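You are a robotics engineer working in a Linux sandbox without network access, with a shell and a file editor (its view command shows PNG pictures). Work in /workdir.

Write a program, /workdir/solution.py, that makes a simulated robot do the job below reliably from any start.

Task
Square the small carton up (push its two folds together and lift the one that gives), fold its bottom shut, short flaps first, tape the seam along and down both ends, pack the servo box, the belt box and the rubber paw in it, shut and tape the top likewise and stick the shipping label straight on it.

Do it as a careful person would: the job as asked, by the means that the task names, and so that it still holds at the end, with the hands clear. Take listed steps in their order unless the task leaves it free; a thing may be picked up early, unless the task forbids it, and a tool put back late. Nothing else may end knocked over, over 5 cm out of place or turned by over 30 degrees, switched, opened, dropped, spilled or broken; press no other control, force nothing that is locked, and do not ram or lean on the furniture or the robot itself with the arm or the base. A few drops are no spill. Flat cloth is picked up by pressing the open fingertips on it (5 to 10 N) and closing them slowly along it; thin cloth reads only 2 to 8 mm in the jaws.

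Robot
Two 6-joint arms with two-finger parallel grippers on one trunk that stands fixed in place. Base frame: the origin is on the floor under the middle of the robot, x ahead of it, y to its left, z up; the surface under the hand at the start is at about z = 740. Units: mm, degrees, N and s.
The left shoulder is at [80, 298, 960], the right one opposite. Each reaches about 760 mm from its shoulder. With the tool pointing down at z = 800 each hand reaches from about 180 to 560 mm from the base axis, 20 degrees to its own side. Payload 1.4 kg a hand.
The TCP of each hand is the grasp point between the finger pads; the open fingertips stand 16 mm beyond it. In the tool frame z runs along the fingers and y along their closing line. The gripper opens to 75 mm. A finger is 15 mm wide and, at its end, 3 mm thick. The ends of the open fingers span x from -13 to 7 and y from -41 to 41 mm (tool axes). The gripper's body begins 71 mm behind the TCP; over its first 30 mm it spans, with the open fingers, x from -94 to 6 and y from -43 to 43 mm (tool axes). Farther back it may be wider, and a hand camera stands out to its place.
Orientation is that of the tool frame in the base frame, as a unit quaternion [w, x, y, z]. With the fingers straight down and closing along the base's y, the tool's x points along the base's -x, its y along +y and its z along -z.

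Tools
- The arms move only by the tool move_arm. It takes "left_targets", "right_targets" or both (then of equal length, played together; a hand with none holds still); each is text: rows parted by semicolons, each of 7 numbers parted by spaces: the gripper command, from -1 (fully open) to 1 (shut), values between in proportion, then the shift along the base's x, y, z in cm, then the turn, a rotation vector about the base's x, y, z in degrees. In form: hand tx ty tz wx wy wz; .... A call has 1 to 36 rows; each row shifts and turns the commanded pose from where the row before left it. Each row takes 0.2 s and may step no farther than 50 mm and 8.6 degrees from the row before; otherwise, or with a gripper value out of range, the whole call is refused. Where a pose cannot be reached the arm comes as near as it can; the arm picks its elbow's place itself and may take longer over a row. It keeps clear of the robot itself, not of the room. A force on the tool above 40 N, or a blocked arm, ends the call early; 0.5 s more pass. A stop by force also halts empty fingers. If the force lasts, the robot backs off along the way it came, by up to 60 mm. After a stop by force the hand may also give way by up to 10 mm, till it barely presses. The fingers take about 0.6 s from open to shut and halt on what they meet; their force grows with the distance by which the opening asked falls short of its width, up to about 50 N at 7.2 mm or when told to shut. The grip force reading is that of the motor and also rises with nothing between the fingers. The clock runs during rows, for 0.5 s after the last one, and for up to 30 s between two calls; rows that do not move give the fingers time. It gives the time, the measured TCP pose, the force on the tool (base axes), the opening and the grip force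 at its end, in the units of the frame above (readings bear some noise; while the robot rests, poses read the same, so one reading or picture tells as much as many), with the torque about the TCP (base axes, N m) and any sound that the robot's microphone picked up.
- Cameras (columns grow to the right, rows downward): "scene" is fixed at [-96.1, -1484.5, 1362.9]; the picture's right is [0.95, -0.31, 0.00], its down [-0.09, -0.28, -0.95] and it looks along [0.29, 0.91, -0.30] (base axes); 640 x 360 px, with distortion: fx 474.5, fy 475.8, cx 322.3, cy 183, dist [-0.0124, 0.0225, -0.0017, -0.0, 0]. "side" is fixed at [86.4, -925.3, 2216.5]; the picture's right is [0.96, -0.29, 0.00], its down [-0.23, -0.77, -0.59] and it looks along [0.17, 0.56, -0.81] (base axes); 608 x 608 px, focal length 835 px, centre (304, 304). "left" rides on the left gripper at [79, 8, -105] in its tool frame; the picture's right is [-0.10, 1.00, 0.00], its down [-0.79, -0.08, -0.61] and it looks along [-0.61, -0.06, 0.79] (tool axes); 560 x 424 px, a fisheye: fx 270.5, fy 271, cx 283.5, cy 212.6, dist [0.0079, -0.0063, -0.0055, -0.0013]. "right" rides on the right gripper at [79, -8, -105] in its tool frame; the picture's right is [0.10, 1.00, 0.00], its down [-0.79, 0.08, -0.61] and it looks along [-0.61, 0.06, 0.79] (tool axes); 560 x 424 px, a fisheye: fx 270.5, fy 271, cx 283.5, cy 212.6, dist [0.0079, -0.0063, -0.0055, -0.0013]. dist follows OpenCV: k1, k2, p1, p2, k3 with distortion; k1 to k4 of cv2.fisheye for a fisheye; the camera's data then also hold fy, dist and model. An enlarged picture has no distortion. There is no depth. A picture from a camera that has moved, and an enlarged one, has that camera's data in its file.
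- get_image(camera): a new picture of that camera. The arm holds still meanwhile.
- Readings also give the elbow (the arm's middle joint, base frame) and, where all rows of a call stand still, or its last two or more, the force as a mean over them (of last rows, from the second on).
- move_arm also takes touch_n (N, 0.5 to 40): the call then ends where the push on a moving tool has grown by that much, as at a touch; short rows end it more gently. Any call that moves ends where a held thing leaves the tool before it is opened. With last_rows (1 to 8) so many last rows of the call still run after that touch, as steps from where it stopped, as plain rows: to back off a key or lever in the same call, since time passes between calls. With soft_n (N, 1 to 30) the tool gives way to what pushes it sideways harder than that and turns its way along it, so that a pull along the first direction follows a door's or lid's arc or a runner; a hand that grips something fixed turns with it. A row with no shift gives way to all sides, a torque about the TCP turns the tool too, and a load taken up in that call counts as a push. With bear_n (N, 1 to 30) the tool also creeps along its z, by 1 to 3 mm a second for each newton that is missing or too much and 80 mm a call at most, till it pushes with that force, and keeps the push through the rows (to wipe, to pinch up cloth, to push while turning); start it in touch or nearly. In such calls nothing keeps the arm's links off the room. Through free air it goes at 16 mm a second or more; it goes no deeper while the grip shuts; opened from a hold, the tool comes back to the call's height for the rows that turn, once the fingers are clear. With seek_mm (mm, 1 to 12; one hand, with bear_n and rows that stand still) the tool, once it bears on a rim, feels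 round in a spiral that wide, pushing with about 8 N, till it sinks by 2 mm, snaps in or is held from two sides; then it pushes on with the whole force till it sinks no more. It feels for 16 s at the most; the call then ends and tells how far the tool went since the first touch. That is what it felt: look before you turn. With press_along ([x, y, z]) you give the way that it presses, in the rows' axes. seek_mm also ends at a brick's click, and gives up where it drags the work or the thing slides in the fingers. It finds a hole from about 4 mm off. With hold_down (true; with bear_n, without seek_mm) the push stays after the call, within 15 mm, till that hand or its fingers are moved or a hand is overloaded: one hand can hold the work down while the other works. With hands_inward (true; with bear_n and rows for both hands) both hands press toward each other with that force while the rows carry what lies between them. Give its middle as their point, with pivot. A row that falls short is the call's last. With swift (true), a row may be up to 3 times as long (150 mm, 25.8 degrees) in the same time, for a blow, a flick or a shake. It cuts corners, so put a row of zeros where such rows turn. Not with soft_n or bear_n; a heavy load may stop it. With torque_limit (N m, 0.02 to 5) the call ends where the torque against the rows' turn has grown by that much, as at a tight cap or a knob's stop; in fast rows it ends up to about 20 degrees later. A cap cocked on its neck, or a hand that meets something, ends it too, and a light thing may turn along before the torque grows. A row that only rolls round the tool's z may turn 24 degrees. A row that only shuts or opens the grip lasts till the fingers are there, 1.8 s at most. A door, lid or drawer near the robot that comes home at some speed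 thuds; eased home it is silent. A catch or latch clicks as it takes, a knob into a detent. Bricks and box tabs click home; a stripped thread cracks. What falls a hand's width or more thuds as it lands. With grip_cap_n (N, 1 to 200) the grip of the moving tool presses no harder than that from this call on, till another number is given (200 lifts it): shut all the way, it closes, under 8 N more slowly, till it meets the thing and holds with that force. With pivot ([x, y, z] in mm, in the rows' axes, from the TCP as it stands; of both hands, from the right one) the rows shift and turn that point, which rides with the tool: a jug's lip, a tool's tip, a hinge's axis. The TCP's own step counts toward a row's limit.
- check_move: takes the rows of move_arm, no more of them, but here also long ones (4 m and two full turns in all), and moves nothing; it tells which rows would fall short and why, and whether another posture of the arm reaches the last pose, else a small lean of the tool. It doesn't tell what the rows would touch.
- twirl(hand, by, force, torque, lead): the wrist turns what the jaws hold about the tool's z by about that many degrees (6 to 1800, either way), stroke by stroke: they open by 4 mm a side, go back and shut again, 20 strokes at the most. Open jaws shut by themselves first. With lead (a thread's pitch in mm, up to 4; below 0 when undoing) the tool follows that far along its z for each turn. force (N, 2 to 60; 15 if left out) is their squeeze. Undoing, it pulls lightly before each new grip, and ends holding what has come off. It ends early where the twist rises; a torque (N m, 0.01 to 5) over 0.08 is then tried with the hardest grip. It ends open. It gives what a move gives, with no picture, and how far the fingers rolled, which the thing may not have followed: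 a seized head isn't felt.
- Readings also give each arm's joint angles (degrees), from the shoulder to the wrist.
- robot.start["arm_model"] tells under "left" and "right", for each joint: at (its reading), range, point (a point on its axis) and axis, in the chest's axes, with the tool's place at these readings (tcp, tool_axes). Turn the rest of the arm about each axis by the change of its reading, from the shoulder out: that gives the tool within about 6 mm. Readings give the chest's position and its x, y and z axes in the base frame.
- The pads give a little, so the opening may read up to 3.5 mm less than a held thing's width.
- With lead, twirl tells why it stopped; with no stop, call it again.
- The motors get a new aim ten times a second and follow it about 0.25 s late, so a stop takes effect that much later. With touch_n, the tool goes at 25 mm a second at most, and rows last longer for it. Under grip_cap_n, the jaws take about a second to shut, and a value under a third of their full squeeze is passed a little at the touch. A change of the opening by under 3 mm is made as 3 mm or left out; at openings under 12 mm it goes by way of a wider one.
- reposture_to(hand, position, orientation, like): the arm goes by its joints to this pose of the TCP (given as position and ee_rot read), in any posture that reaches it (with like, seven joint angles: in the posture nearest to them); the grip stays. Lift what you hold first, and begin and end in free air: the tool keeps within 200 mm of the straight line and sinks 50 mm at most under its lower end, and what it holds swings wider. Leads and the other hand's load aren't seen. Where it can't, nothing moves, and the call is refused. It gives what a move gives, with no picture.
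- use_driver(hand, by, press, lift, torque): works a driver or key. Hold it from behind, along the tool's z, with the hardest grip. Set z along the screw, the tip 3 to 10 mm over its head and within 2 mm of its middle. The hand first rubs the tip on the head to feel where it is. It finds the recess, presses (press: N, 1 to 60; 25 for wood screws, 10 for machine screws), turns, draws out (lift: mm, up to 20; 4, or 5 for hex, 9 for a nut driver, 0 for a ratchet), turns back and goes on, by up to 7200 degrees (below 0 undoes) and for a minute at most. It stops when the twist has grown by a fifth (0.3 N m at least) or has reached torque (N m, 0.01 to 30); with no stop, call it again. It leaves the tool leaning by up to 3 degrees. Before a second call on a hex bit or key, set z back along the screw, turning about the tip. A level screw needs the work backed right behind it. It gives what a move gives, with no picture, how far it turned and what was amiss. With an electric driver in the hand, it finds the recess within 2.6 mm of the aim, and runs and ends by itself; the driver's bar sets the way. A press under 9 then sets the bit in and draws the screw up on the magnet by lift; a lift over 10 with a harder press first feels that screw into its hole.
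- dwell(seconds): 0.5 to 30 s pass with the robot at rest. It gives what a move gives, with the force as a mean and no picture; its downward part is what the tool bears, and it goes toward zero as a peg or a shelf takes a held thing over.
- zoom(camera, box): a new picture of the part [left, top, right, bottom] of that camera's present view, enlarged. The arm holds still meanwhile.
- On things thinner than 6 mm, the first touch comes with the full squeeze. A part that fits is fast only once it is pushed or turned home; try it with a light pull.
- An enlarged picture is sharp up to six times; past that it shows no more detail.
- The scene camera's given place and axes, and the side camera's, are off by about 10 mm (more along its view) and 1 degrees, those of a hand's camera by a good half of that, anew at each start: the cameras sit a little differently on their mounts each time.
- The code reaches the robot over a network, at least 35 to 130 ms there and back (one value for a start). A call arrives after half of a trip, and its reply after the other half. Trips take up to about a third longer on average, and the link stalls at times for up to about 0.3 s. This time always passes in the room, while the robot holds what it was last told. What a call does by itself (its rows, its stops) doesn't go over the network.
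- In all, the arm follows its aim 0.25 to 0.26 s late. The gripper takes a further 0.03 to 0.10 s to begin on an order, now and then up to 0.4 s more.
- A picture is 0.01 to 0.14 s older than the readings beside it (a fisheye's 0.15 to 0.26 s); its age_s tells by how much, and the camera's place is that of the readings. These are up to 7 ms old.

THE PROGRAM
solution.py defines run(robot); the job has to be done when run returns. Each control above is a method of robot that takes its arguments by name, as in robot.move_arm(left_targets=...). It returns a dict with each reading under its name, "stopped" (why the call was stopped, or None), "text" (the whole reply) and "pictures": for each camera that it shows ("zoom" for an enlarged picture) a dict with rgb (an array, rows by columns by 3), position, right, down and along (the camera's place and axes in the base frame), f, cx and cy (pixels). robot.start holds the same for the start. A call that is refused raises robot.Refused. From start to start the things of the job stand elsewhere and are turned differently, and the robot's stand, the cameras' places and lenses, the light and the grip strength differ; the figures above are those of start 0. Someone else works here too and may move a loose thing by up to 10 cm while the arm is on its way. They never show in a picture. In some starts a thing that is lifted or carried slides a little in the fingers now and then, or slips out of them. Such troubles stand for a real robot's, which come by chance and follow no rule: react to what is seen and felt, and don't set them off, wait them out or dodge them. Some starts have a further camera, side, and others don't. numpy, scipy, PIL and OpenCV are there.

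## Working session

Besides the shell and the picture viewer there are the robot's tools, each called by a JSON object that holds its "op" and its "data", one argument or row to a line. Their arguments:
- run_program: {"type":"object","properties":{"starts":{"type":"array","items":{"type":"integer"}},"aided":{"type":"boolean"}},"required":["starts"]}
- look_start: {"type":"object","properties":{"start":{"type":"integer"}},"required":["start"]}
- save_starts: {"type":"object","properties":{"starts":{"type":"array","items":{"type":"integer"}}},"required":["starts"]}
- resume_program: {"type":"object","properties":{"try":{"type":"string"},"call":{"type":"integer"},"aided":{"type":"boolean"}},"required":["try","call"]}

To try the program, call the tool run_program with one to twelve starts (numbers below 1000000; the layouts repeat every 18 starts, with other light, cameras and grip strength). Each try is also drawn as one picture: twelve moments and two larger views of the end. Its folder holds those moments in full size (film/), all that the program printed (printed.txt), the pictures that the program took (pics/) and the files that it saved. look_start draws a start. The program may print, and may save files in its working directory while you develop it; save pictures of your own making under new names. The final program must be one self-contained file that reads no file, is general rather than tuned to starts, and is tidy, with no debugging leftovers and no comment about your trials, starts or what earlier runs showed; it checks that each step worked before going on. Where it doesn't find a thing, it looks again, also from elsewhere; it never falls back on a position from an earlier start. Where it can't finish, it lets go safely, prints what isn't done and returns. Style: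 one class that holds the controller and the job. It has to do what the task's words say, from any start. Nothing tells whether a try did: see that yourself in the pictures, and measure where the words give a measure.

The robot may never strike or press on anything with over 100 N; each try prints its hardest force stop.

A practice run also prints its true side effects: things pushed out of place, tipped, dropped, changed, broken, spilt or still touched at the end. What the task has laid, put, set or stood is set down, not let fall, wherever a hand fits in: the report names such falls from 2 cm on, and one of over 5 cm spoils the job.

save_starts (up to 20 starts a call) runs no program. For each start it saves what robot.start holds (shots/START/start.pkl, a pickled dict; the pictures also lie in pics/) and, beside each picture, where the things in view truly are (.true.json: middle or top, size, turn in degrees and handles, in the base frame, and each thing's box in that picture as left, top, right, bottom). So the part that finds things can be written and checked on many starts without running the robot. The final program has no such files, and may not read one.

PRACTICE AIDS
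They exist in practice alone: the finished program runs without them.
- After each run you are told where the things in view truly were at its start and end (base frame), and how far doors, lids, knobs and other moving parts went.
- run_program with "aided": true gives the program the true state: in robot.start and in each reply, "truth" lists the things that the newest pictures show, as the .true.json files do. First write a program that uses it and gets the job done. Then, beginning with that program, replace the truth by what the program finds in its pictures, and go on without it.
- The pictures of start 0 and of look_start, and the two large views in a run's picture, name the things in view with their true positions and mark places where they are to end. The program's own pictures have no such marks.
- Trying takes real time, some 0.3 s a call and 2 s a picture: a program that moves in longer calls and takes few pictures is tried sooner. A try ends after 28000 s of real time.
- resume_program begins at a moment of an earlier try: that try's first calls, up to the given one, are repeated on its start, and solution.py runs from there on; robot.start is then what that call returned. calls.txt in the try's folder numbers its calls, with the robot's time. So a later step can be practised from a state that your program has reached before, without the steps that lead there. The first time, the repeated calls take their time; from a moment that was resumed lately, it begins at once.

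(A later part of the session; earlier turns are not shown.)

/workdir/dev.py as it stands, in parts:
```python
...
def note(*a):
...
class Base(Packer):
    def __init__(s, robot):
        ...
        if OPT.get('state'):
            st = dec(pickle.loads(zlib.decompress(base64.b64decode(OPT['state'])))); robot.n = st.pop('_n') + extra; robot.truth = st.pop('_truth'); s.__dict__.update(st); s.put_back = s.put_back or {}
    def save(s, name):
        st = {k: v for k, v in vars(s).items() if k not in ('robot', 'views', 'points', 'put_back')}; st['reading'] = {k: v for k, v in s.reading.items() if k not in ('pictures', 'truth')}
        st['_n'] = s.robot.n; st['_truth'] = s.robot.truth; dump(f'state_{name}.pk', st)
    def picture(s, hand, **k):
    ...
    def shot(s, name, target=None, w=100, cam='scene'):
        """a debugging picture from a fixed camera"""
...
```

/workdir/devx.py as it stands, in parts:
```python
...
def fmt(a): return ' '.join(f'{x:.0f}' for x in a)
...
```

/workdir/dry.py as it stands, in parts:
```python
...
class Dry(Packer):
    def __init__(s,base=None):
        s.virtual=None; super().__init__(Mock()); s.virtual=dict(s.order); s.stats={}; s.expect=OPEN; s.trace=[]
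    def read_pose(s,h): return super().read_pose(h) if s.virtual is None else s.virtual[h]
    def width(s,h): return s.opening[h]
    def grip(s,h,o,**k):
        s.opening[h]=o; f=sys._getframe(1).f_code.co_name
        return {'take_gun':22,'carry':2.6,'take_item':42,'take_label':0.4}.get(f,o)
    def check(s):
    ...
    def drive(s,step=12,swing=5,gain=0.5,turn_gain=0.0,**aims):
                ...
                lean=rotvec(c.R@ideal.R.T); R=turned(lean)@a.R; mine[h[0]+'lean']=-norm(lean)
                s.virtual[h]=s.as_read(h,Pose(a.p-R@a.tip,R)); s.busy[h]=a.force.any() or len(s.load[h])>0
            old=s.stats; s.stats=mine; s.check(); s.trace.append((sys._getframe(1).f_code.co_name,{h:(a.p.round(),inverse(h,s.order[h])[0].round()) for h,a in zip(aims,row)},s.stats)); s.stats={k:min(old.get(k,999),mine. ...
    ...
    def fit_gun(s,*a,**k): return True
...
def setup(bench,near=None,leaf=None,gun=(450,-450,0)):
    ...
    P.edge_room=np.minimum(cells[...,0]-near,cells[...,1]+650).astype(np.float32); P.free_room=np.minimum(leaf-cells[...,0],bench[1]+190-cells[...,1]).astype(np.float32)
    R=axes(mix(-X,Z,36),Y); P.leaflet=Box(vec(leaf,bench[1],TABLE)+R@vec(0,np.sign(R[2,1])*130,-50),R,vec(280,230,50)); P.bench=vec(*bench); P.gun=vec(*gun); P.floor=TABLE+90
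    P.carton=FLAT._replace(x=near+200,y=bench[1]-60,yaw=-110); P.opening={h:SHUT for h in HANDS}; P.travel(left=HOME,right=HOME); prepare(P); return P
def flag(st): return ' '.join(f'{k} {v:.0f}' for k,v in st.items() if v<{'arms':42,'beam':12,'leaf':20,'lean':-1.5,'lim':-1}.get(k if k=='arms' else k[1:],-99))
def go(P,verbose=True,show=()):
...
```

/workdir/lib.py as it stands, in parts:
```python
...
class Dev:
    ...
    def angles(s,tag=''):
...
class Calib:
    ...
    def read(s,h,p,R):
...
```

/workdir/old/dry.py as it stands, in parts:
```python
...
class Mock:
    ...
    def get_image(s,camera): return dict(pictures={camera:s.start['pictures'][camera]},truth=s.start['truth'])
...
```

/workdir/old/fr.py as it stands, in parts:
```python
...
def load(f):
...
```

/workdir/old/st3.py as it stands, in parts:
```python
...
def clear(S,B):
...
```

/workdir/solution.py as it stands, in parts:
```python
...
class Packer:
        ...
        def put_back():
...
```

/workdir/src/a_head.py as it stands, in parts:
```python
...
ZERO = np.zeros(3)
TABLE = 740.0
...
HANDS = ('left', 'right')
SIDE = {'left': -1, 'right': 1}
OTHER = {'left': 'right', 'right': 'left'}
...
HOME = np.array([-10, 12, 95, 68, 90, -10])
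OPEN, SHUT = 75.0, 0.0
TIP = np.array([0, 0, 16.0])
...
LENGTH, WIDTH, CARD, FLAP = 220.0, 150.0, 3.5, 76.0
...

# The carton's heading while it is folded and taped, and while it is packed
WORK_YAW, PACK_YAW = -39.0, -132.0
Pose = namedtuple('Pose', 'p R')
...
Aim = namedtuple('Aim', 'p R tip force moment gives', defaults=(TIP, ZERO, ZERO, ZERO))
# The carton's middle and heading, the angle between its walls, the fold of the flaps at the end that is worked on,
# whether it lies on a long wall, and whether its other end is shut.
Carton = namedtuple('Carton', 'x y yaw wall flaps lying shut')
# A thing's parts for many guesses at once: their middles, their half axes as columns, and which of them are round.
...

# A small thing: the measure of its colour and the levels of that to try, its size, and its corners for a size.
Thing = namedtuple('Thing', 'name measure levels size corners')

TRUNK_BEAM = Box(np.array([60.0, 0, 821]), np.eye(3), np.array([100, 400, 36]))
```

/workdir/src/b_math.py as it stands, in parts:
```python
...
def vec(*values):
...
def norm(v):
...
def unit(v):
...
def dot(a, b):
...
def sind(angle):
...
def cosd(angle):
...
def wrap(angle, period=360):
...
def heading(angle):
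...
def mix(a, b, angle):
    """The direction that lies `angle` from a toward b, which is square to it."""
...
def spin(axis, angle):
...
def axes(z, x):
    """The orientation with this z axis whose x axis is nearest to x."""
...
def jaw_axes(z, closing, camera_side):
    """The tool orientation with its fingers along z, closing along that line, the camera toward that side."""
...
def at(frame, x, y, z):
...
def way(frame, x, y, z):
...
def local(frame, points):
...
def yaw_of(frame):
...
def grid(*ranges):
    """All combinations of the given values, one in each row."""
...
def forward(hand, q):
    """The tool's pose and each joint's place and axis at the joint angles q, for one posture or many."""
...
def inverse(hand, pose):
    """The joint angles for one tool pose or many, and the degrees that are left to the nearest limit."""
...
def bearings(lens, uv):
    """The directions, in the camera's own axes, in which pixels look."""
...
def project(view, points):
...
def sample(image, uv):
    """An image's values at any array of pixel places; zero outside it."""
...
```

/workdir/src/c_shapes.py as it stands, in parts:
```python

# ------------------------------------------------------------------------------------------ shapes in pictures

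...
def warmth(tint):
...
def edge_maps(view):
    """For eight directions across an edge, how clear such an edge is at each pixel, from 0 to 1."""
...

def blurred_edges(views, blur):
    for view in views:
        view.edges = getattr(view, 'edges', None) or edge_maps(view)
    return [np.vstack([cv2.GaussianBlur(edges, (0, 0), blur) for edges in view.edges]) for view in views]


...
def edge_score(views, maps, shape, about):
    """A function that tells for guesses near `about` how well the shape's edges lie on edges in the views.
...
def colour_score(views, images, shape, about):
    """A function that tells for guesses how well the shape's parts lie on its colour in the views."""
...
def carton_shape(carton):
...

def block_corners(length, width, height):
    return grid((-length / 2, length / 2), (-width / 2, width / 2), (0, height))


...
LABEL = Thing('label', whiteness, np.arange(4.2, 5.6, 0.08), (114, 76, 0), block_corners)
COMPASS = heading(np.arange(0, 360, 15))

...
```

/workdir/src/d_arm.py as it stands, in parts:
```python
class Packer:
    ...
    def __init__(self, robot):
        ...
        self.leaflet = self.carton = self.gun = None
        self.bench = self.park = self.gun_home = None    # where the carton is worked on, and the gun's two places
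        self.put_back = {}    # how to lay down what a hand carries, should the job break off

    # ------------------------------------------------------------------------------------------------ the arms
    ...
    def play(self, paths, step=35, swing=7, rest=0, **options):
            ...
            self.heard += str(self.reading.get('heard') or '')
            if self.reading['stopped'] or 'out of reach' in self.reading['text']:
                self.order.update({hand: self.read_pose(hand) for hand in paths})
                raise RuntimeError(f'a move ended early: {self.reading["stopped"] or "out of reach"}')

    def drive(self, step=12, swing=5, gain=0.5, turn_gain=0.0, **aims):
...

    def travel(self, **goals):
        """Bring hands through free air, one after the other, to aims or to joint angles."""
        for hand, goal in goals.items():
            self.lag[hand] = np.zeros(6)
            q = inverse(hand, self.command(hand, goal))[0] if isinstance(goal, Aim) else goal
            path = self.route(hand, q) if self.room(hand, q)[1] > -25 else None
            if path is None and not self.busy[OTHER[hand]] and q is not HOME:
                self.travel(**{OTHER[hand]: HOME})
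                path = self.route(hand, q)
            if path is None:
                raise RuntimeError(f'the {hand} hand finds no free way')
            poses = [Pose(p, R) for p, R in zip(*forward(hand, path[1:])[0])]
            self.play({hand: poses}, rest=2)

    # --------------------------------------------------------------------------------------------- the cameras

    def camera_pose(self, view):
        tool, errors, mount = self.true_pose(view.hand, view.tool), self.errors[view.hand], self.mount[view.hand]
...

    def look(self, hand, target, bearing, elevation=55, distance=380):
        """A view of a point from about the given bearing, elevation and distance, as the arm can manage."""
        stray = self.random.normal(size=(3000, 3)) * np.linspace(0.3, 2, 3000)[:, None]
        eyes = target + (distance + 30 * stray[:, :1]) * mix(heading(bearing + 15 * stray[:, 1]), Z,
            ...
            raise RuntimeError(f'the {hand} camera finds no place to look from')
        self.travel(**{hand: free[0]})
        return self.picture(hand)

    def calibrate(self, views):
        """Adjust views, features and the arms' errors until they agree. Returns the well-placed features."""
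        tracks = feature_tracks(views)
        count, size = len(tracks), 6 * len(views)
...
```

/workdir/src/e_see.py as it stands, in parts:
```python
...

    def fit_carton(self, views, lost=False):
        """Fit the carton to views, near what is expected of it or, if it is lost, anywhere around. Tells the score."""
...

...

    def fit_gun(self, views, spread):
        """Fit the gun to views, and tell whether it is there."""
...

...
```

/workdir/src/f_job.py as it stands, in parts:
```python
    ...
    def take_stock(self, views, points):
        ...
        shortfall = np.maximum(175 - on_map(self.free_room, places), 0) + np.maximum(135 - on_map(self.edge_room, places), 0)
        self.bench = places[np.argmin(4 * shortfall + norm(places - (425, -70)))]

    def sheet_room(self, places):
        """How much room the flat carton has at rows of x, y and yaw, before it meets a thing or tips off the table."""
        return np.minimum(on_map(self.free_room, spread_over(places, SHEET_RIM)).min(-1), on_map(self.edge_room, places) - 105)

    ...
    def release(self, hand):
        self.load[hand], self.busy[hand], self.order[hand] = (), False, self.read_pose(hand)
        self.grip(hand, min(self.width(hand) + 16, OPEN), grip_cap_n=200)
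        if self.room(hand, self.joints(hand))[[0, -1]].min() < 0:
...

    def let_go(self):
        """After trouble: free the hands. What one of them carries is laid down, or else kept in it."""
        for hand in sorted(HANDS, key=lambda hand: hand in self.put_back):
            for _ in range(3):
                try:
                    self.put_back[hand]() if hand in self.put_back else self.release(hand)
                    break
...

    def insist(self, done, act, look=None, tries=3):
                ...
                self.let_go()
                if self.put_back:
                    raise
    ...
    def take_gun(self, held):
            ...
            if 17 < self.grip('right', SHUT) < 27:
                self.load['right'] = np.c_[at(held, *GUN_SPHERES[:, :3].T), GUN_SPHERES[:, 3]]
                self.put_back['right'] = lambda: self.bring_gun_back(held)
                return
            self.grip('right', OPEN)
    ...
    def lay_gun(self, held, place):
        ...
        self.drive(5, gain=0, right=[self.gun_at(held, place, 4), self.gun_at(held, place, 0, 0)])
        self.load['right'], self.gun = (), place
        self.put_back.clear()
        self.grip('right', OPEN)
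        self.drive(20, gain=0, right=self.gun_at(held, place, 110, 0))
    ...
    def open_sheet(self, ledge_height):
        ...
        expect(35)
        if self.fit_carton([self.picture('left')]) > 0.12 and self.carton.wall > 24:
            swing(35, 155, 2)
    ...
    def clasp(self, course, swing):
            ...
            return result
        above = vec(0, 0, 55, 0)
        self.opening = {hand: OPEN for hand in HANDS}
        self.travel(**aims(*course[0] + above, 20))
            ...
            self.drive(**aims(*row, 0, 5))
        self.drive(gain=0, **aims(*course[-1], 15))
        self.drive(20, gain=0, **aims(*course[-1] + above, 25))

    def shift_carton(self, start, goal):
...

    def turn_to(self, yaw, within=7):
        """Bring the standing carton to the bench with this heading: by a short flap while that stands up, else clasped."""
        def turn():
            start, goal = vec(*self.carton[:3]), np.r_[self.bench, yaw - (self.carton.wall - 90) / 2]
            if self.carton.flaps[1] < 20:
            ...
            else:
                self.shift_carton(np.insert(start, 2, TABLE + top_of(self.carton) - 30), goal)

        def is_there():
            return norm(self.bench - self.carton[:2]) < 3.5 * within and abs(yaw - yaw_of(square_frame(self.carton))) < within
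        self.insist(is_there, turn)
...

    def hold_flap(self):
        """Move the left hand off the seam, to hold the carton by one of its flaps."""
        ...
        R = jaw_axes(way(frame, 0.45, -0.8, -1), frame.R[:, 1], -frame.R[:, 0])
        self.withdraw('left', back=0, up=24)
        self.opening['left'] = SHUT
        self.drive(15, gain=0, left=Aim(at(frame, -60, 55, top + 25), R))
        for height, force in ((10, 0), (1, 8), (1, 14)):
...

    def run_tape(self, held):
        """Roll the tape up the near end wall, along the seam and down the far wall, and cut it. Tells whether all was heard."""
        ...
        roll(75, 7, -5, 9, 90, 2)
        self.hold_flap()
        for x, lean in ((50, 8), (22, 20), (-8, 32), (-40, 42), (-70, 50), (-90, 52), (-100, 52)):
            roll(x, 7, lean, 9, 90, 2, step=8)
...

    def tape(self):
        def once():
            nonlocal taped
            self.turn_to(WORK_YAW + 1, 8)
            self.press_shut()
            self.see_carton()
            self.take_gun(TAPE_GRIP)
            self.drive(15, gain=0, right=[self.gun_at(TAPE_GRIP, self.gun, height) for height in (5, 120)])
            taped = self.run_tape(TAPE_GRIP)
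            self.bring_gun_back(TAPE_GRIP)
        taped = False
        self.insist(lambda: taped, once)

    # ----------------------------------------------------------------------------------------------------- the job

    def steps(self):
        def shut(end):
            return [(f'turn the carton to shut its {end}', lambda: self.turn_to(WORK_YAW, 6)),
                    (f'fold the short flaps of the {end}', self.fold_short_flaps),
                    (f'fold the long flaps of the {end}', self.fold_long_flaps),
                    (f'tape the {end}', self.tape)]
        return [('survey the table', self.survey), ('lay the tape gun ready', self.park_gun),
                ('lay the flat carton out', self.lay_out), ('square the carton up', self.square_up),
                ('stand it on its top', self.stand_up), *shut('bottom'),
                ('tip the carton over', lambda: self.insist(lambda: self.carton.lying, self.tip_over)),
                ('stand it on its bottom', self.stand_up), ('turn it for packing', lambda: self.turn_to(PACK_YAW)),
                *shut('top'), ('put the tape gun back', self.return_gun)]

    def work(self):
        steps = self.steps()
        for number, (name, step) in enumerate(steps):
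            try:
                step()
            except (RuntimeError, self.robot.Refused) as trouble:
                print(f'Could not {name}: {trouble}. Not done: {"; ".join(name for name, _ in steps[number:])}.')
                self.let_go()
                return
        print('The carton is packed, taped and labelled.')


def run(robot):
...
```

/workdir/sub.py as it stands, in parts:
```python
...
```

```bash
cd /workdir && cat > /tmp/e4.py <<'EOF'
from sub import *
# ---------------- head
f='src/a_head.py'
sub(f,'''# whether it lies on a long wall, and whether its other end is shut.
Carton = namedtuple('Carton', 'x y yaw wall flaps lying shut')''','''# whether it lies on a long wall, whether its other end is shut, and whether the end that is worked on is taped.
Carton = namedtuple('Carton', 'x y yaw wall flaps lying shut taped', defaults=(False,))''')
sub(f,'''# A small thing: the measure of its colour and the levels of that to try, its size, and its corners for a size.
Thing = namedtuple('Thing', 'name measure levels size corners')
''','''# A small thing: the measure of its colour and the levels of that to try, its size, and its corners for a size.
Thing = namedtuple('Thing', 'name measure levels size corners')
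# Where a thing was seen: the frame of its underside, and its size as it lies.
Sight = namedtuple('Sight', 'p R size')
# Where a thing goes in the carton, how far from its middle it is gripped, and how the tool leans along and across it.
Berth = namedtuple('Berth', 'x y offset lean tilt')
''')
sub(f,'''# The carton's heading while''','''# The things to pack lie on a board about as thick as the carton's floor, and the label on a feeder
BOARD, FEEDER = TABLE + 8, TABLE + 75
LABEL_Y = -28.0    # where the label goes, from the seam

# The carton's heading while''')
f='src/c_shapes.py'
sub(f,'''COMPASS =''','''BERTHS = {'servo box': Berth(22, -28, 0, -15, 0), 'belt box': Berth(3, 34, 19, -15, 12), 'rubber paw': Berth(-36, -26, 0, 20, 0)}
COMPASS =''')
sub(f,'''def blurred_edges(views, blur):
    for view in views:
        view.edges = getattr(view, 'edges', None) or edge_maps(view)
''','''def blurred_edges(views, blur):
    for view in views:
        view.edges = getattr(view, 'edges', None) or edge_maps(view)
''')
sub(f,'''def block_corners(''','''def tape_shown(view, carton):
    """For places along the seam and down both end walls: 1 where a view shows tape, -1 where it shows none, else 0."""
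    frame, end = square_frame(carton), LENGTH / 2 + CARD
    run = np.r_[-end - 30, -end - 15, np.linspace(-100, 100, 9), end + 15, end + 30][:, None]
    points = at(frame, np.clip(run, -end, end), vec(-42, -8, 8, 42), top_of(carton) - np.maximum(np.abs(run) - end, 0))
    normals = np.where(np.abs(run) > end, np.sign(run) * frame.R[:, 0], Z)
    uv = project(view, points)
    in_view = (sample(view.clear, uv) > 0).all(-1) & (dot(unit(view.p - points[:, 1]), normals) > 0.2)
    return in_view * np.sign(warmth(sample(view.tint, uv)) @ vec(-0.5, 0.5, 0.5, -0.5) - 0.12)


def block_corners(''')
# ---------------- arm
f='src/d_arm.py'
sub(f,'''        self.put_back = {}    # how to lay down what a hand carries, should the job break off
''','''        self.held = {}    # the width of what a hand carries, and how to lay that down should the job break off
        self.sights = {}    # where the small things were last seen
''')
sub(f,'''            if self.reading['stopped'] or 'out of reach' in self.reading['text']:
                self.order.update({hand: self.read_pose(hand) for hand in paths})
                raise RuntimeError(f'a move ended early: {self.reading["stopped"] or "out of reach"}')
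''','''            trouble = self.reading['stopped'] or 'out of reach' * ('out of reach' in self.reading['text'])
            for hand, (width, _) in list(self.held.items()):
                if self.width(hand) < width - 8 or f'({hand} hand): the held thing left' in trouble:
                    self.carries(hand, ())
                    trouble = f'the {hand} hand has lost what it held'
            if trouble:
                self.order.update({hand: self.read_pose(hand) for hand in paths})
                raise RuntimeError(f'a move ended early: {trouble}')

    def carries(self, hand, spheres, put_back=None):
        """Note the spheres that cover what a hand now holds, if anything, and how to lay it down."""
        self.load[hand] = spheres
        self.held.pop(hand, None)
        if put_back:
            self.held[hand] = self.width(hand), put_back
''')
between(f,"    def travel(self, **goals):","    # ------------------------------------------------------------------------------"[:20],'''    def travel(self, **goals):
        """Bring hands through free air, one after the other, to aims or to joint angles. An idle hand makes way."""
        idle = {hand for hand in HANDS if not self.busy[hand]}
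        for hand, goal in goals.items():
            idle.discard(hand)
            self.lag[hand] = np.zeros(6)
            q = inverse(hand, self.command(hand, goal))[0] if isinstance(goal, Aim) else goal
            may_yield = idle and q is not HOME
            path = None if may_yield and self.room(hand, q)[1] < 0 else self.route(hand, q)
            if path is None and may_yield:
                self.travel(**{OTHER[hand]: HOME})
                path = self.route(hand, q)
            if path is None:
                raise RuntimeError(f'the {hand} hand finds no free way')
            self.play({hand: [Pose(p, R) for p, R in zip(*forward(hand, path[1:])[0])]}, rest=2)

''')
sub(f,'''    def look(self, hand, target, bearing, elevation=55, distance=380):
        """A view of a point from about the given bearing, elevation and distance, as the arm can manage."""
''','''    def face(self, hand, target, bearing, elevation=55, distance=380):
        """Turn a hand's camera on a point from about the given bearing, elevation and distance, as the arm can manage."""
        self.opening[hand] = SHUT
''')
sub(f,'''        self.travel(**{hand: free[0]})
        return self.picture(hand)
''','''        self.travel(**{hand: free[0]})

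    def look(self, hand, *where):
        self.face(hand, *where)
        return self.picture(hand)
''')
# ---------------- see
f='src/e_see.py'
between(f,"    def fit_carton(self, views, lost=False):","    def fit_gun(self, views, spread):",'''    def fit_parts(self, views, shape, guess):
        """The carton's numbers near a guess, and their score, which is low if any one view disagrees."""
        carton = self.carton
        spread = [12, 12, 5, 5 * (carton.wall > 5)] + [5 * (carton.wall > 5 and not carton.taped)] * 4
        for _ in range(3):
            found, score = self.fine_fit(views, shape, guess, spread)
            guess = found if carton.lying or carton.taped else self.scan_flaps(views, shape, found)
            if np.abs(guess - found).max() < 8:
                break
        each = [edge_score([view], blurred_edges([view], 1), shape, found) for view in views]
        return found, min([score] + [1.5 * own(found[None])[0] for own, count in each if count > 60])

    def search_carton(self, views, brown, shape, guess):
        """The best place for the carton, with its flaps as expected, far around the guess."""
        edges, colour = edge_score(views, blurred_edges(views, 5), shape, guess)[0], colour_score(views, brown, shape, guess)
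        tries = guess + self.random.normal(size=(16, 500, 8)) * np.r_[60, 60, 24, np.zeros(5)]
        scores = np.concatenate([edges(batch) * np.maximum(colour(batch), 0) ** 2 for batch in tries])
        seeds = []
        for seed in np.concatenate(tries)[np.argsort(-scores)[:200]]:
            if all(norm((seed - other)[:3] / (26, 26, 13)) > 1 for other in seeds):
                seeds.append(seed)
        return max((self.fine_fit(views, shape, seed, [12, 12, 5] + [0] * 5) for seed in seeds[:7]), key=lambda fit: fit[1])[0]

    def fit_carton(self, views, search=True):
        """Fit the carton to views, near what is expected of it or else far around, and tell whether it is there."""
        shape, guess, brown = carton_shape(self.carton), carton_numbers(self.carton), self.colours(views, looks_brown)
        for view, image in zip(views, brown):
            view.edges = [edges * cv2.dilate(np.float32(image > 0), np.ones((7, 7))) for edges in edge_maps(view)]
        found, score = self.fit_parts(views, shape, guess)
        if search and score < 0.23:
            other, other_score = self.fit_parts(views, shape, self.search_carton(views, brown, shape, guess))
            found, score = (other, other_score) if other_score > 1.15 * score else (found, score)
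        if score > SURE:
            self.carton = Carton(*found[:4], found[4:], *self.carton[5:])
        return score

    def see_carton(self, bearings=(132, -132), elevation=55):
        """Look at the carton with the free hands, and from other sides if that leaves doubt. Returns the views."""
        box, hands = carton_box(self.carton), [hand for hand in HANDS if not self.busy[hand]]
        for swing, distance in ((0, 380), (30, 420), (-25, 440), (10, 400)):
            for hand in hands:
                self.face(hand, at(box, 0, 0, 0.4 * box.half[2]), bearings[HANDS.index(hand)] + SIDE[hand] * swing,
                          elevation, distance)
            views = [self.picture(hand) for hand in hands]
            if self.fit_carton(views) > SURE:
                return views
        raise RuntimeError('the carton is not to be seen')

    def see_tape(self):
        """Look at both ends of the shut carton, and tell whether tape runs along the seam and down the end walls."""
        self.carton, yaw = self.carton._replace(flaps=np.full(4, 90.0), taped=True), self.carton.yaw
        shown = []
        for swing in (20, 0, 35):
            views = self.see_carton((yaw + 180, yaw - swing), 48)
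            shown += [tape_shown(view, self.carton) for view in views]
            if (np.max(shown, 0) > 0).all():
                return True
        self.carton = self.carton._replace(taped=False)
        return False

    def spot(self, view, thing, base, near, within):
        """Note where a view shows a thing that lies at this height near a point, and tell whether it does."""
        length, width, height = thing.size
        best = 1.2
        for size in [thing.size] + [(length, height, width)] * (thing.corners is block_corners and height > 0):
            fits = blobs_like(view, thing, size, base, view.tint - self.wood[view.hand])
            quality = np.maximum(1 - fits[:, 3] / 3.5, 0) * (norm(fits[:, :2] - near[:2]) < within)
            votes = ((cdist(fits[:, :2], fits[:, :2]) < 8) @ quality + quality) * (1 if size == thing.size else 0.7)
            if votes.max() > best:
                best, (x, y, yaw, _) = votes.max(), fits[votes.argmax()]
                self.sights[thing.name] = Sight(vec(x, y, base), spin(Z, yaw), size)
        return best > 1.2

    def see_thing(self, thing, base, places):
        """Look for a thing where it should be, and then at the given places."""
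        known = [self.sights[thing.name].p] if thing.name in self.sights else []
        for number, place in enumerate(2 * known + places):
            place = np.r_[place[:2], base]
            if self.spot(self.look('left', place, 150 + 70 * (number % 2), 80, 350), thing, base, place, 200):
                return
        raise RuntimeError(f'the {thing.name} is not to be seen')

''')
sub('src/a_head.py','''# The carton's heading while''','''SURE = 0.16    # the least score at which a fit of the carton's edges is believed

# The carton's heading while''')
# ---------------- job
f='src/f_job.py'
sub(f,'''        self.load[hand], self.busy[hand], self.order[hand] = (), False, self.read_pose(hand)
''','''        self.carries(hand, ())
        self.busy[hand], self.order[hand] = False, self.read_pose(hand)
''')
sub(f,"for hand in sorted(HANDS, key=lambda hand: hand in self.put_back):","for hand in sorted(HANDS, key=lambda hand: hand in self.held):")
sub(f,"self.put_back[hand]() if hand in self.put_back else self.release(hand)","self.held[hand][1]() if hand in self.held else self.release(hand)")
sub(f,"                if self.put_back:","                if self.held:")
sub(f,'''                self.load['right'] = np.c_[at(held, *GUN_SPHERES[:, :3].T), GUN_SPHERES[:, 3]]
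                self.put_back['right'] = lambda: self.bring_gun_back(held)
''','''                self.carries('right', np.c_[at(held, *GUN_SPHERES[:, :3].T), GUN_SPHERES[:, 3]],
                             lambda: self.bring_gun_back(held))
''')
sub(f,'''        self.load['right'], self.gun = (), place
        self.put_back.clear()
''','''        self.carries('right', ())
        self.gun = place
''')
sub(f,"if self.fit_carton([self.picture('left')]) > 0.12 and","if self.fit_carton([self.picture('left')], search=False) > SURE and")
sub(f,'''        self.drive(gain=0, **aims(*course[-1], 15))
        self.drive(20, gain=0, **aims(*course[-1] + above, 25))
''','''        self.lag = {hand: lag / 3 for hand, lag in self.lag.items()}
        self.drive(gain=0.7, **aims(*course[-1], 16))
        self.drive(20, gain=0, **aims(*course[-1] + above, 25))
''')
sub(f,'''        above = vec(0, 0, 55, 0)
''','''        box = carton_box(self.carton)
        above = vec(0, 0, max(55, box.p[2] + box.half[2] + 15 - course[0][2]), 0)
''')
sub(f,"TABLE + top_of(self.carton) - 30)","TABLE + top_of(self.carton) - 22)")
between(f,"    def tape(self):","    def work(self):",'''    def tape(self):
        def once():
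            self.turn_to(WORK_YAW - 1, 9)
            self.press_shut()
            self.see_carton()
            self.take_gun(TAPE_GRIP)
            self.drive(15, gain=0, right=[self.gun_at(TAPE_GRIP, self.gun, height) for height in (5, 120)])
            cut = self.run_tape(TAPE_GRIP)
            self.bring_gun_back(TAPE_GRIP)
            if not (cut and self.see_tape()):
                raise RuntimeError('the tape does not run from end to end')
        self.insist(lambda: self.carton.taped, once, lambda: self.carton.taped or self.see_carton())

    # ----------------------------------------------------------------------------------------------------- packing

    def item_aim(self, frame, berth, height, tilt=0):
        """The aim that holds a thing `height` above where it would lie in this frame."""
        return Aim(at(frame, berth.offset, 0, 24 + height),
                   frame.R @ spin(X, tilt) @ spin(Y, berth.lean) @ axes(-Z, X), ZERO)

    def berth_way(self, berth):
        """Aims that lead from above the carton down between its flaps to a berth."""
        frame = square_frame(self.carton)
        return [self.item_aim(Pose(at(frame, berth.x, share * berth.y, BOARD - TABLE), frame.R), berth, height, share * berth.tilt)
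                for height, share in ((200, 0.3), (128, 0.4), (78, 0.7), (38, 1), (0, 1))]

    def take_item(self, thing):
        """Grip a thing across its width, after a last look from close by. Returns the frame in which it lay."""
        berth, expected = BERTHS[thing.name], self.sights[thing.name]

        def turned_like(yaw):
            sight = self.sights[thing.name]
            return Pose(sight.p, spin(Z, yaw + (thing is not PAW) * wrap(yaw_of(sight) - yaw, 180)))

        def margin(frame):
            return min(inverse('left', self.item_aim(frame, berth, height))[1] for height in (0, 110))
        frame = max(map(turned_like, range(0, 360, 20)), key=margin)
        self.opening['left'] = min(expected.size[1] + 26, OPEN)
        self.travel(left=self.item_aim(frame, berth, 110))
        self.settle(4, turn_gain=0.7, left=self.item_aim(frame, berth, 90))
        if not self.spot(self.picture('left'), thing, BOARD, expected.p, 25):
            raise RuntimeError(f'the {thing.name} is no longer where it was')
        frame = turned_like(yaw_of(frame))
        self.settle(turn_gain=0.7, left=self.item_aim(frame, berth, 42))
        self.settle(step=10, left=self.item_aim(frame, berth, 0))
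        if abs(self.grip('left', SHUT, grip_cap_n=22) + 1.5 - expected.size[1]) > 6:
            raise RuntimeError(f'the {thing.name} is not in the jaws')
        spheres = local(self.item_aim(frame, berth, 0), at(frame, vec(-1, 0, 1) * (expected.size[0] / 2 - 20), 0, 16))
        self.carries('left', np.c_[spheres, np.full(3, 28)],
                     lambda: self.set_down([self.item_aim(frame, berth, height) for height in (110, 40, 0)]))
        self.drive(12, gain=0, left=[self.item_aim(frame, berth, height) for height in (10, 110)])

    def set_down(self, aims):
        """Lower what the left hand holds through these aims, let go of it at the last, and come up the same way."""
        self.travel(left=aims[0])
        self.settle(3, turn_gain=0.7, left=aims[0])
        for aim in aims[1:-1]:
            self.drive(gain=0.7, left=aim)
        self.drive(8, gain=0, left=aims[-1])
        self.carries('left', ())
        self.grip('left', self.width('left') + 13, grip_cap_n=200)
        self.drive(gain=0, left=aims[-2::-1])

    def is_packed(self, thing):
        return (np.abs(local(square_frame(self.carton), self.sights[thing.name].p)[:2]) < (LENGTH / 2, WIDTH / 2)).all()

    def pack(self, thing):
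        def put_in():
            berth, frame = BERTHS[thing.name], square_frame(self.carton)
            self.take_item(thing)
            self.set_down(self.berth_way(berth))
            self.sights[thing.name] = Sight(at(frame, berth.x, berth.y, 0), frame.R, thing.size)

        def look():
            self.see_thing(thing, BOARD, [vec(390, 250), vec(*self.carton[:2]), vec(420, 120), vec(430, 360), vec(340, 200)])
        self.travel(right=HOME)
        look()
        self.insist(lambda: self.is_packed(thing), put_in, look, tries=5)

    def pack_all(self):
        for thing in (SERVO, BELT, PAW):
            self.pack(thing)
            self.see_carton()

    # --------------------------------------------------------------------------------------------------- the label

    def label_aim(self, frame, x, z, pitch=30):
        return Aim(at(frame, x, 0, z), frame.R @ axes(mix(X, -Z, pitch), Y))

    def label_place(self):
        frame = square_frame(self.carton)
        return Pose(at(frame, 0, LABEL_Y, top_of(self.carton)), frame.R)

    def take_label(self):
        """Pinch the end of the label that stands out over the feeder, and peel the label off."""
        frame = self.sights[LABEL.name]
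        self.opening['left'] = 30
        self.travel(left=self.label_aim(frame, -110, 85, 35))
        self.drive(15, gain=0.7, turn_gain=0.7, left=self.label_aim(frame, -88, 8))
        self.settle(1.5, turn_gain=0.7, left=self.label_aim(frame, -80, 0))
        self.drive(8, left=self.label_aim(frame, -60, 0))
        self.settle(1.5, 8, 0.7, left=self.label_aim(frame, -43, 0))
        if self.grip('left', SHUT) < 0.2:
            raise RuntimeError('the label is not in the jaws')
        hanging = self.label_aim(frame, 0, 0)
        spheres = local(hanging, at(frame, *vec([25, -18, -12], [25, 18, -12], [62, -18, -46], [62, 18, -46]).T)) + TIP
        self.carries('left', np.c_[spheres, np.full(4, 26)], self.lay_label)
        self.drive(6, gain=0, left=[self.label_aim(frame, x, z) for x, z in ((-53, 15), (-93, 45), (-133, 95))])

    def lay_label(self):
        """Lay the label down from its hanging end on, press it on with the right hand, and rub it down."""
        place = self.label_place()
        R = jaw_axes(way(place, -0.45, 0.15, -1), place.R[:, 0], -place.R[:, 1])

        def finger(x, y, z, force=0):
            return Aim(at(place, x, y, z), R, force=-force * Z)
        self.opening['right'] = SHUT
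        self.travel(left=self.label_aim(place, -17, 105), right=finger(100, -20, 75))
        self.settle(1.5, turn_gain=0.8, left=self.label_aim(place, -17, 85))
        self.drive(8, turn_gain=0.5, left=self.label_aim(place, -17, 70))
        for angle in (36, 28, 18, 10, 4):
            self.drive(6, gain=0.4, left=self.label_aim(place, 57 - 99.5 * cosd(angle), 99.5 * sind(angle), min(30, 20 + angle / 2)))
        for x, z, force in ((25, 25, 0), (18, 8, 0), (18, 0, 6)):
            self.drive(gain=0.4 * (force == 0), right=finger(x, 0, z, force))
        self.carries('left', ())
        self.sights[LABEL.name] = Sight(*place, LABEL.size)
        self.grip('left', 11)
        self.drive(6, gain=0, left=[self.label_aim(place, x, z, 22) for x, z in ((-62, 12), (-92, 37), (-110, 90))])
        self.travel(left=self.holding_aim(60))
        self.hold_flap()
        self.drive(12, gain=0, right=[finger(x, y, 0, 5) for x, y in
                                      ((-50, 0), (50, 0), (50, 27), (-50, 27), (-50, -27), (50, -27))])
        self.withdraw(*HANDS, back=0, up=70)

    def stick_label(self):
        def is_on():
            return norm(self.sights[LABEL.name].p - self.label_place().p) < 45

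        def look():
            self.see_carton()
            place = self.label_place().p
            if not (is_on() and any(self.spot(self.look('left', place, bearing, 75, 300), LABEL, place[2], place, 80)
                                    for bearing in (130, 200, 70))):
                self.see_thing(LABEL, FEEDER, places)
        places = [vec(560, 240), vec(600, 320), vec(540, 160)]
        self.turn_to(WORK_YAW - 6, 10)
        self.see_thing(LABEL, FEEDER, places)
        self.see_thing(LABEL, FEEDER, places)
        self.insist(is_on, lambda: (self.take_label(), self.lay_label()), look)
        skew = wrap(yaw_of(self.sights[LABEL.name]) - yaw_of(self.label_place()), 180)
        if abs(skew) > 6:
            raise RuntimeError(f'it sticks {abs(skew):.0f} degrees askew')

    # ----------------------------------------------------------------------------------------------------- the job

    def steps(self):
        def shut(end):
            return [(f'turn the carton to shut its {end}', lambda: self.turn_to(WORK_YAW, 6)),
                    (f'fold the short flaps of the {end}', self.fold_short_flaps),
                    (f'fold the long flaps of the {end}', self.fold_long_flaps),
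                    (f'tape the {end}', self.tape)]
        return [('survey the table', self.survey), ('lay the tape gun ready', self.park_gun),
                ('lay the flat carton out', self.lay_out), ('square the carton up', self.square_up),
                ('stand it on its top', self.stand_up), *shut('bottom'),
                ('tip the carton over', lambda: self.insist(lambda: self.carton.lying, self.tip_over)),
                ('stand it on its bottom', self.stand_up), ('turn it for packing', lambda: self.turn_to(PACK_YAW, 6)),
                ('pack the servo box, the belt box and the rubber paw', self.pack_all), *shut('top'),
                ('put the tape gun back', self.return_gun), ('stick the label on', self.stick_label)]

''')
between(f,"    def hold_flap(self):","    def run_tape(self, held):",'''    def holding_aim(self, height, force=0):
        frame = square_frame(self.carton)
        return Aim(at(frame, -60, 55, top_of(self.carton) + height),
                   jaw_axes(way(frame, 0.45, -0.8, -1), frame.R[:, 1], -frame.R[:, 0]), force=-force * Z)

    def hold_flap(self):
        """Hold the carton by pressing the left hand on a flap, clear of the seam."""
        self.opening['left'] = SHUT
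        self.drive(15, gain=0, left=self.holding_aim(25))
        for height, force in ((10, 0), (1, 8), (1, 14)):
            self.drive(gain=0.4, left=self.holding_aim(height, force))

''')
sub(f,'''        self.hold_flap()
        for x, lean in''','''        self.withdraw('left', back=0, up=24)
        self.hold_flap()
        for x, lean in''')
sub('dev.py',"s.put_back = s.put_back or {}","s.held = {}; vars(s).pop('put_back', 0)")
sub('dev.py',"'points', 'put_back')","'points', 'held')")
EOF
python3 /tmp/e4.py; cat > dryx.py <<'EOF'
def prepare(P):
    b=P.bench
    P.world={'servo box':(400,b[1]+290,30),'belt box':(320,b[1]+250,25),'rubber paw':(330,b[1]+340,0),'label':(560,b[1]+300,-5)}
    if os.environ.get('W'): P.world.update(eval(os.environ['W']))
def _spot(s,view,thing,base,near,within):
    if thing.name not in s.sights: x,y,a=s.world[thing.name]; s.sights[thing.name]=Sight(vec(x,y,base),spin(Z,a),thing.size)
    return True
Dry.spot=_spot
def _tape(s):
    s.carton=s.carton._replace(taped=True); s.see_carton((s.carton.yaw+180,s.carton.yaw-20),48); return True
Dry.see_tape=_tape
_tr=Dry.travel
def _travel(s,**g):
    for h in g:
        if s.carton and hasattr(s,'stats'): s.stats[h[0]+'start']=min(s.stats.get(h[0]+'start',99),s.room(h,s.joints(h))[-1]+25)
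    return _tr(s,**g)
Dry.travel=_travel
EOF
python3 - <<'EOF'
from sub import *
sub('dry.py',"'lim':-1}","'lim':-1,'start':8}")
sub('dry.py',"def width(s,h): return s.opening[h]","def width(s,h): return s.opening[h] or (s.expect if s.load[h] is not () or s.expect_hand==h else 0)")
sub('dry.py',"return {'take_gun':22,'carry':2.6,'take_item':42,'take_label':0.4}.get(f,o)","s.expect={'take_gun':22,'carry':2.6,'take_item':41,'take_label':0.4}.get(f,o); s.expect_hand=h; return s.expect")
sub('dry.py',"s.expect=OPEN;","s.expect=OPEN; s.expect_hand=None;")
sub('dry.py',"s.load[h] is not ()","len(s.load[h])")
EOF
python3 dry.py 425 -70
```

```text
1 lay the tape gun ready 8 calls 20 s 2 pics 
2 lay the flat carton out 7 calls 26 s 2 pics 
3 square the carton up 18 calls 46 s 3 pics arms 34
4 stand it on its top 22 calls 51 s 4 pics rlean -4
5 turn the carton to shut its bottom 8 calls 21 s 2 pics rlean -4
6 fold the short flaps of the bottom 62 calls 131 s 6 pics rlean -14
7 fold the long flaps of the bottom 33 calls 66 s 4 pics 
8 tape the bottom 56 calls 118 s 4 pics 
9 tip the carton over 33 calls 68 s 4 pics rlean -6
10 stand it on its bottom 8 calls 23 s 2 pics 
11 turn it for packing 0 calls 0 s 0 pics 
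12 pack the servo box, the belt box and the rubber paw 52 calls 129 s 15 pics llean -14
13 turn the carton to shut its top 8 calls 20 s 2 pics 
14 fold the short flaps of the top 61 calls 128 s 6 pics rlean -4
15 fold the long flaps of the top 32 calls 63 s 4 pics 
16 tape the top 56 calls 118 s 4 pics 
17 put the tape gun back 9 calls 28 s 2 pics 
18 stick the label on 32 calls 80 s 5 pics arms -11 rlean -2
[425. -70.] 3:arms 34 | 4:rlean -4 | 5:rlean -4 | 6:rlean -14 | 9:rlean -6 | 12:llean -14 | 14:rlean -4 | 18:arms -11 rlean -2
```

```bash
cd /workdir && python3 dry.py 425 -70 12 18 | cut -c1-200
```

```text
   12 5 settle l [396 -93 972] q[39 50 39 79 73 87] llean -12
   12 6 set_down l [394 -91 900] q[40 58 40 78 74 88] llean -4
   12 12 set_down l [394 -91 900] q[40 58 40 78 74 88] llean -4
   12 13 set_down l [396 -93 972] q[39 50 39 79 73 87] llean -12
   12 19 settle l [ 410 -105  972] q[39 52 36 76 73 88] llean -12
   12 20 set_down l [ 412 -107  900] q[40 57 42 70 74 88] llean -6
   12 26 set_down l [ 412 -107  900] q[40 57 42 70 74 88] llean -6
   12 27 set_down l [ 410 -105  972] q[39 52 36 76 73 88] llean -12
   12 33 settle l [435 -50 972] q[ 45  47  40  80 111  93] llean -14
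   12 34 set_down l [433 -48 900] q[ 45  55  40  79 110  93] llean -6
   12 40 set_down l [433 -48 900] q[ 45  55  40  79 110  93] llean -6
   12 41 set_down l [435 -50 972] q[ 45  47  40  80 111  93] llean -14
   18 24 lay_label r [369 -60 841] q[ 29  42  80  60  66 -25] arms 15
   18 27 lay_label r [386 -39 841] q[ 30  48  70  64  66 -23] arms -11
   18 28 lay_label r [352 -81 841] q[ 27  36  89  57  66 -26] arms 42
   18 31 withdraw r [ 429 -144  911] q[ 16  44  56  84  65 -39] rlean -2
[425. -70.] 3:arms 34 | 4:rlean -4 | 5:rlean -4 | 6:rlean -14 | 9:rlean -6 | 12:llean -14 | 14:rlean -4 | 18:rlean -2 arms -11
```

```bash
cd /workdir && cat > /tmp/e5.py <<'EOF'
from sub import *
f='src/f_job.py'
sub(f,'''        self.bench = places[np.argmin(4 * shortfall + norm(places - (425, -70)))]
''','''        self.bench = places[np.argmin(4 * shortfall + norm(places - (425, -70)))]
        places = grid(np.arange(370, 475, 5), np.arange(-120, -30, 5))
        shortfall = np.maximum(148 - on_map(self.free_room, places), 0) + np.maximum(90 - on_map(self.edge_room, places), 0)
        self.dock = places[np.argmin(4 * shortfall + norm(places - (385, -50)))]
''')
sub(f,'''    def turn_to(self, yaw, within=7):
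        """Bring the standing carton to the bench with this heading: by a short flap while that stands up, else clasped."""
''','''    def turn_to(self, place, yaw, within):
        """Bring the standing carton to a place and a heading: by a short flap while that stands up, else clasped."""
''')
sub(f,"np.r_[self.bench, yaw - (self.carton.wall - 90) / 2]","np.r_[place, yaw - (self.carton.wall - 90) / 2]")
sub(f,"norm(self.bench - self.carton[:2]) < 3.5 * within","norm(place - self.carton[:2]) < 3.5 * within")
sub(f,"self.turn_to(WORK_YAW","self.turn_to(self.bench, WORK_YAW",0)
sub(f,"self.turn_to(PACK_YAW, 6)","self.turn_to(self.dock, PACK_YAW, 5)")
sub('src/d_arm.py','''        self.bench = self.park = self.gun_home = None    # where the carton is worked on, and the gun's two places
''','''        self.bench = self.dock = None    # where the carton is folded and taped, and where it is packed
        self.park = self.gun_home = None    # where the gun lies ready, and where it belongs
''')
sub('dry.py',"P.gun=vec(*gun)","P.dock=P.bench+(-45,22); P.gun=vec(*gun)")
EOF
python3 /tmp/e5.py; cat > t9.py <<'EOF'
exec(open('dry.py').read().split("if __name__")[0])
res=[]
for zx,zy in ((-0.45,0.15),(-0.45,0.45),(-0.2,0.45),(0,0.5),(-0.3,0.3),(0.1,0.35)):
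  for cam in range(0,360,45):
    worst={}
    for b,yaw in (((425,-70),-45),((465,-115),-50),((405,-40),-38)):
        P=setup(b); P.carton=Carton(*b,yaw,90,np.full(4,90.),False,True,True); place=P.label_place(); P.stats={}
        R=axes(way(place,zx,zy,-1),way(place,*heading(cam)))
        try:
            for x,y,L in [(18,0,P.label_aim(place,-42,7,22))]+[(x,y,P.holding_aim(1,14)) for x in (-50,50) for y in (-27,27)]:
                P.drive(left=L,right=Aim(at(place,x,y,0),R,force=-5*Z))
        except RuntimeError: P.stats['arms']=-99
        worst={k:min(v,worst.get(k,999)) for k,v in P.stats.items()}
    res.append((round(worst['arms']),zx,zy,cam,flag(worst)))
for r in sorted(res)[::-1][:14]: print(r)
EOF
python3 t9.py
```

```text
(42, -0.45, 0.45, 180, 'llean -7')
(42, -0.45, 0.45, 135, 'llean -7')
(41, -0.2, 0.45, 180, 'llean -7 arms 41')
(41, -0.2, 0.45, 0, 'llean -7 arms 41 rlean -29')
(34, -0.3, 0.3, 180, 'llean -7 arms 34')
(31, -0.45, 0.15, 180, 'llean -7 arms 31')
(30, -0.45, 0.45, 225, 'llean -7 arms 30')
(27, 0, 0.5, 180, 'llean -7 arms 27')
(22, 0, 0.5, 0, 'llean -7 arms 22')
(17, -0.2, 0.45, 225, 'llean -7 arms 17')
(16, 0.1, 0.35, 180, 'llean -7 arms 16')
(13, 0, 0.5, 315, 'llean -7 arms 13')
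(13, -0.3, 0.3, 225, 'llean -7 arms 13')
(12, 0, 0.5, 225, 'llean -7 arms 12')
```

```bash
cd /workdir && python3 - <<'EOF'
from sub import *
sub('src/f_job.py',"R = jaw_axes(way(place, -0.45, 0.15, -1), place.R[:, 0], -place.R[:, 1])","R = axes(way(place, -0.3, 0.45, -1), -place.R[:, 0])")
EOF
python3 dry.py all "[(425,-70),(430,-115),(470,-110),(405,-40),(470,-40)]"; cat >> devx.py <<'EOF'
_Dev = Dev
class Dev(_Dev):
    def spot(s, view, thing, base, near, within):
        ok = super().spot(view, thing, base, near, within); t = s.robot.truth.get(thing.name.replace('label', 'shipping label')); g = s.sights.get(thing.name)
        note(s.robot.n, '  spot', thing.name, ok, ok and f'{fmt(g.p)} {yaw_of(g):.1f} {g.size}', t and (t['centre'], t['yaw'], t['tilt'])); return ok
    def see_tape(s):
        ok = super().see_tape(); note(s.robot.n, '  tape seen', ok); return ok
    def let_go(s):
        note(s.robot.n, '  TROUBLE', str(sys.exc_info()[1])[:150], [f.name for f in traceback.extract_tb(sys.exc_info()[2]) if f.name not in ('go', 'drive', 'play', '<lambda>', 'insist')][-3:]); super().let_go()
EOF
cat > x2.py <<'EOF'
_Dev2 = Dev
class Dev(_Dev2):
    def __init__(s, robot):
        super().__init__(robot)
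        if s.dock is None:
            places = grid(np.arange(370, 475, 5), np.arange(-120, -30, 5))
            shortfall = np.maximum(148 - on_map(s.free_room, places), 0) + np.maximum(90 - on_map(s.edge_room, places), 0)
            s.dock = places[np.argmin(4 * shortfall + norm(places - (385, -50)))]; note('dock', s.dock)
    def set_down(s, aims):
        super().set_down(aims); s.shot('put', at(square_frame(s.carton), 0, 0, 60), 60, 'side' if 'side' in s.robot.get_image(camera='scene')['text'] and 0 else 'scene')
EOF
sed -i '/def set_down/,$d' x2.py; python3 mk.py from=065:11 x=x2.py
```

```text
[425. -70.] 3:arms 34 | 4:rlean -4 | 5:rlean -4 | 6:rlean -14 | 9:rlean -6 | 12:llean -6 | 14:rlean -4 | 18:arms 42
[ 430. -115.] 3:arms 35 rlean -4 | 4:rlean -4 | 5:rlean -4 | 6:rlean -14 llean -2 | 7:llean -2 | 9:rlean -10 | 12:llean -12 | 14:rlean -4 | 18:arms 42
[ 470. -110.] 2:llean -4 | 3:arms 31 rlean -8 | 4:rlean -8 | 5:rlean -8 | 6:rlean -22 llean -8 | 7:llean -8 | 8:llean -8 | 9:rlean -14 | 10:rlean -2 | 12:llean -16 | 14:rlean -12
[405. -40.] 3:arms 34 | 4:rlean -2 | 5:rlean -4 | 6:rlean -12 | 9:rlean -2 | 12:llean -2 | 14:rlean -2 | 18:arms 42
[470. -40.] 3:arms 28 rlean -4 | 4:rlean -8 | 5:rlean -12 | 6:arms 39 rlean -24 | 8:llean -6 | 9:rlean -14 | 12:llean -6 | 13:rlean -4 | 14:rlean -14
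resume 065_start2 call 547 t 1114.2
```

{"op": "resume_program", "data": {
  "try": "065_start2",
  "call": 547,
  "aided": true
}}

```text
start 2: the program ran to its end; ended at 1205 s after 28 calls; force stops 0; side effects: parcel board was pushed out of place; picture: runs/066_start2/film.png
truly, at the start (base frame, mm): small carton middle [511.0, -93.0, 742.0], turned -179.0 degrees; servo box middle [440.0, 171.0, 764.0], turned 150.0 degrees; small carton inside top [510.0, -51.0, 818.0], turned -179.0 degrees; belt box middle [352.0, 130.0, 761.0], turned 145.0 degrees; rubber paw middle [352.0, 226.0, 764.0], turned -33.0 degrees; shipping label middle [552.0, 205.0, 815.0], turned -90.0 degrees; small carton back wall middle [361.0, -97.0, 751.0], turned to 178.0 degrees (shut 90.0, open 0.0); small carton right top flap middle [328.0, -180.0, 744.0], turned to -0.0 degrees (shut 90.0, open 0.0); small carton back top flap middle [363.0, -183.0, 751.0], turned to 0.0 degrees (shut 90.0, open 0.0); small carton right bottom flap middle [324.0, -15.0, 744.0], turned to -0.0 degrees (shut 90.0, open 0.0); small carton back bottom flap middle [359.0, -10.0, 751.0], turned to 0.0 degrees (shut 90.0, open 0.0); small carton front top flap middle [513.0, -179.0, 742.0], turned to 0.0 degrees (shut 90.0, open 0.0); small carton front bottom flap middle [509.0, -7.0, 742.0], turned to 0.0 degrees (shut 90.0, open 0.0); small carton left wall middle [546.0, -92.0, 748.0], turned to 2.0 degrees (shut 90.0, open 0.0); small carton left top flap middle [548.0, -175.0, 748.0], turned to 0.0 degrees (shut 90.0, open 0.0); small carton left bottom flap middle [544.0, -10.0, 748.0], turned to 0.0 degrees (shut 90.0, open 0.0)
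truly, at the end (base frame, mm): small carton middle [335.0, 270.0, 936.0], turned 61.0 degrees; servo box middle [346.0, 269.0, 764.0], turned 147.0 degrees; small carton inside top [297.0, 290.0, 860.0], turned 61.0 degrees; belt box middle [314.0, 221.0, 761.0], turned 154.0 degrees; rubber paw middle [300.0, 295.0, 764.0], turned -76.0 degrees; shipping label middle [552.0, 205.0, 815.0], turned -90.0 degrees; small carton left top flap middle [354.0, 136.0, 858.0], turned to 0.6 degrees (shut 90.0, open 0.0); small carton front top flap middle [410.0, 229.0, 930.0], turned to 6.9 degrees (shut 90.0, open 0.0); small carton left wall middle [282.0, 175.0, 859.0], turned to 87.4 degrees (shut 90.0, open 0.0); small carton left bottom flap middle [265.0, 227.0, 861.0], turned to 96.8 degrees (shut 90.0, open 0.0); small carton back top flap middle [412.0, 235.0, 782.0], turned to 1.3 degrees (shut 90.0, open 0.0); small carton front bottom flap middle [266.0, 307.0, 913.0], turned to 38.7 degrees (shut 90.0, open 0.0); label feeder middle [578.0, 205.0, 777.0], turned -90.0 degrees; small carton right top flap middle [461.0, 332.0, 858.0], turned to 0.3 degrees (shut 90.0, open 0.0); order board middle [347.0, 234.0, 744.0], turned 145.0 degrees; small carton back wall middle [336.0, 277.0, 782.0], turned to 92.6 degrees (shut 90.0, open 0.0)
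truly, parts that move: small carton back wall turns from 90 (shut) to 0 (open) degrees: 178 at the start, 89.7 to 178 on the way, 92.6 at the end; small carton right top flap turns from 90 (shut) to 0 (open) degrees: -0 at the start, -1.2 to 2.8 on the way, 0.3 at the end; small carton back top flap turns from 90 (shut) to 0 (open) degrees: 0 at the start, -0.5 to 3 on the way, 1.3 at the end; small carton right bottom flap turns from 90 (shut) to 0 (open) degrees: -0 at the start, -0 to 122.3 on the way, 98 at the end; small carton back bottom flap turns from 90 (shut) to 0 (open) degrees: 0 at the start, 0 to 91.7 on the way, 54 at the end; small carton front top flap turns from 90 (shut) to 0 (open) degrees: 0 at the start, -2.2 to 18.4 on the way, 6.9 at the end; small carton front bottom flap turns from 90 (shut) to 0 (open) degrees: 0 at the start, 0 to 86.8 on the way, 38.7 at the end; small carton left wall turns from 90 (shut) to 0 (open) degrees: 2 at the start, 2 to 92.4 on the way, 87.4 at the end
Could not turn it for packing: the carton is not to be seen. Not done: turn it for packing; pack the servo box, the belt box and the rubber paw; turn the carton to shut its top; fold the short flaps of the top; fold the long flaps of the top; tape the top; put the tape gun back; stick the label on.
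```

```bash
cd /workdir; python3 mk.py
```

```text
(no output)
```

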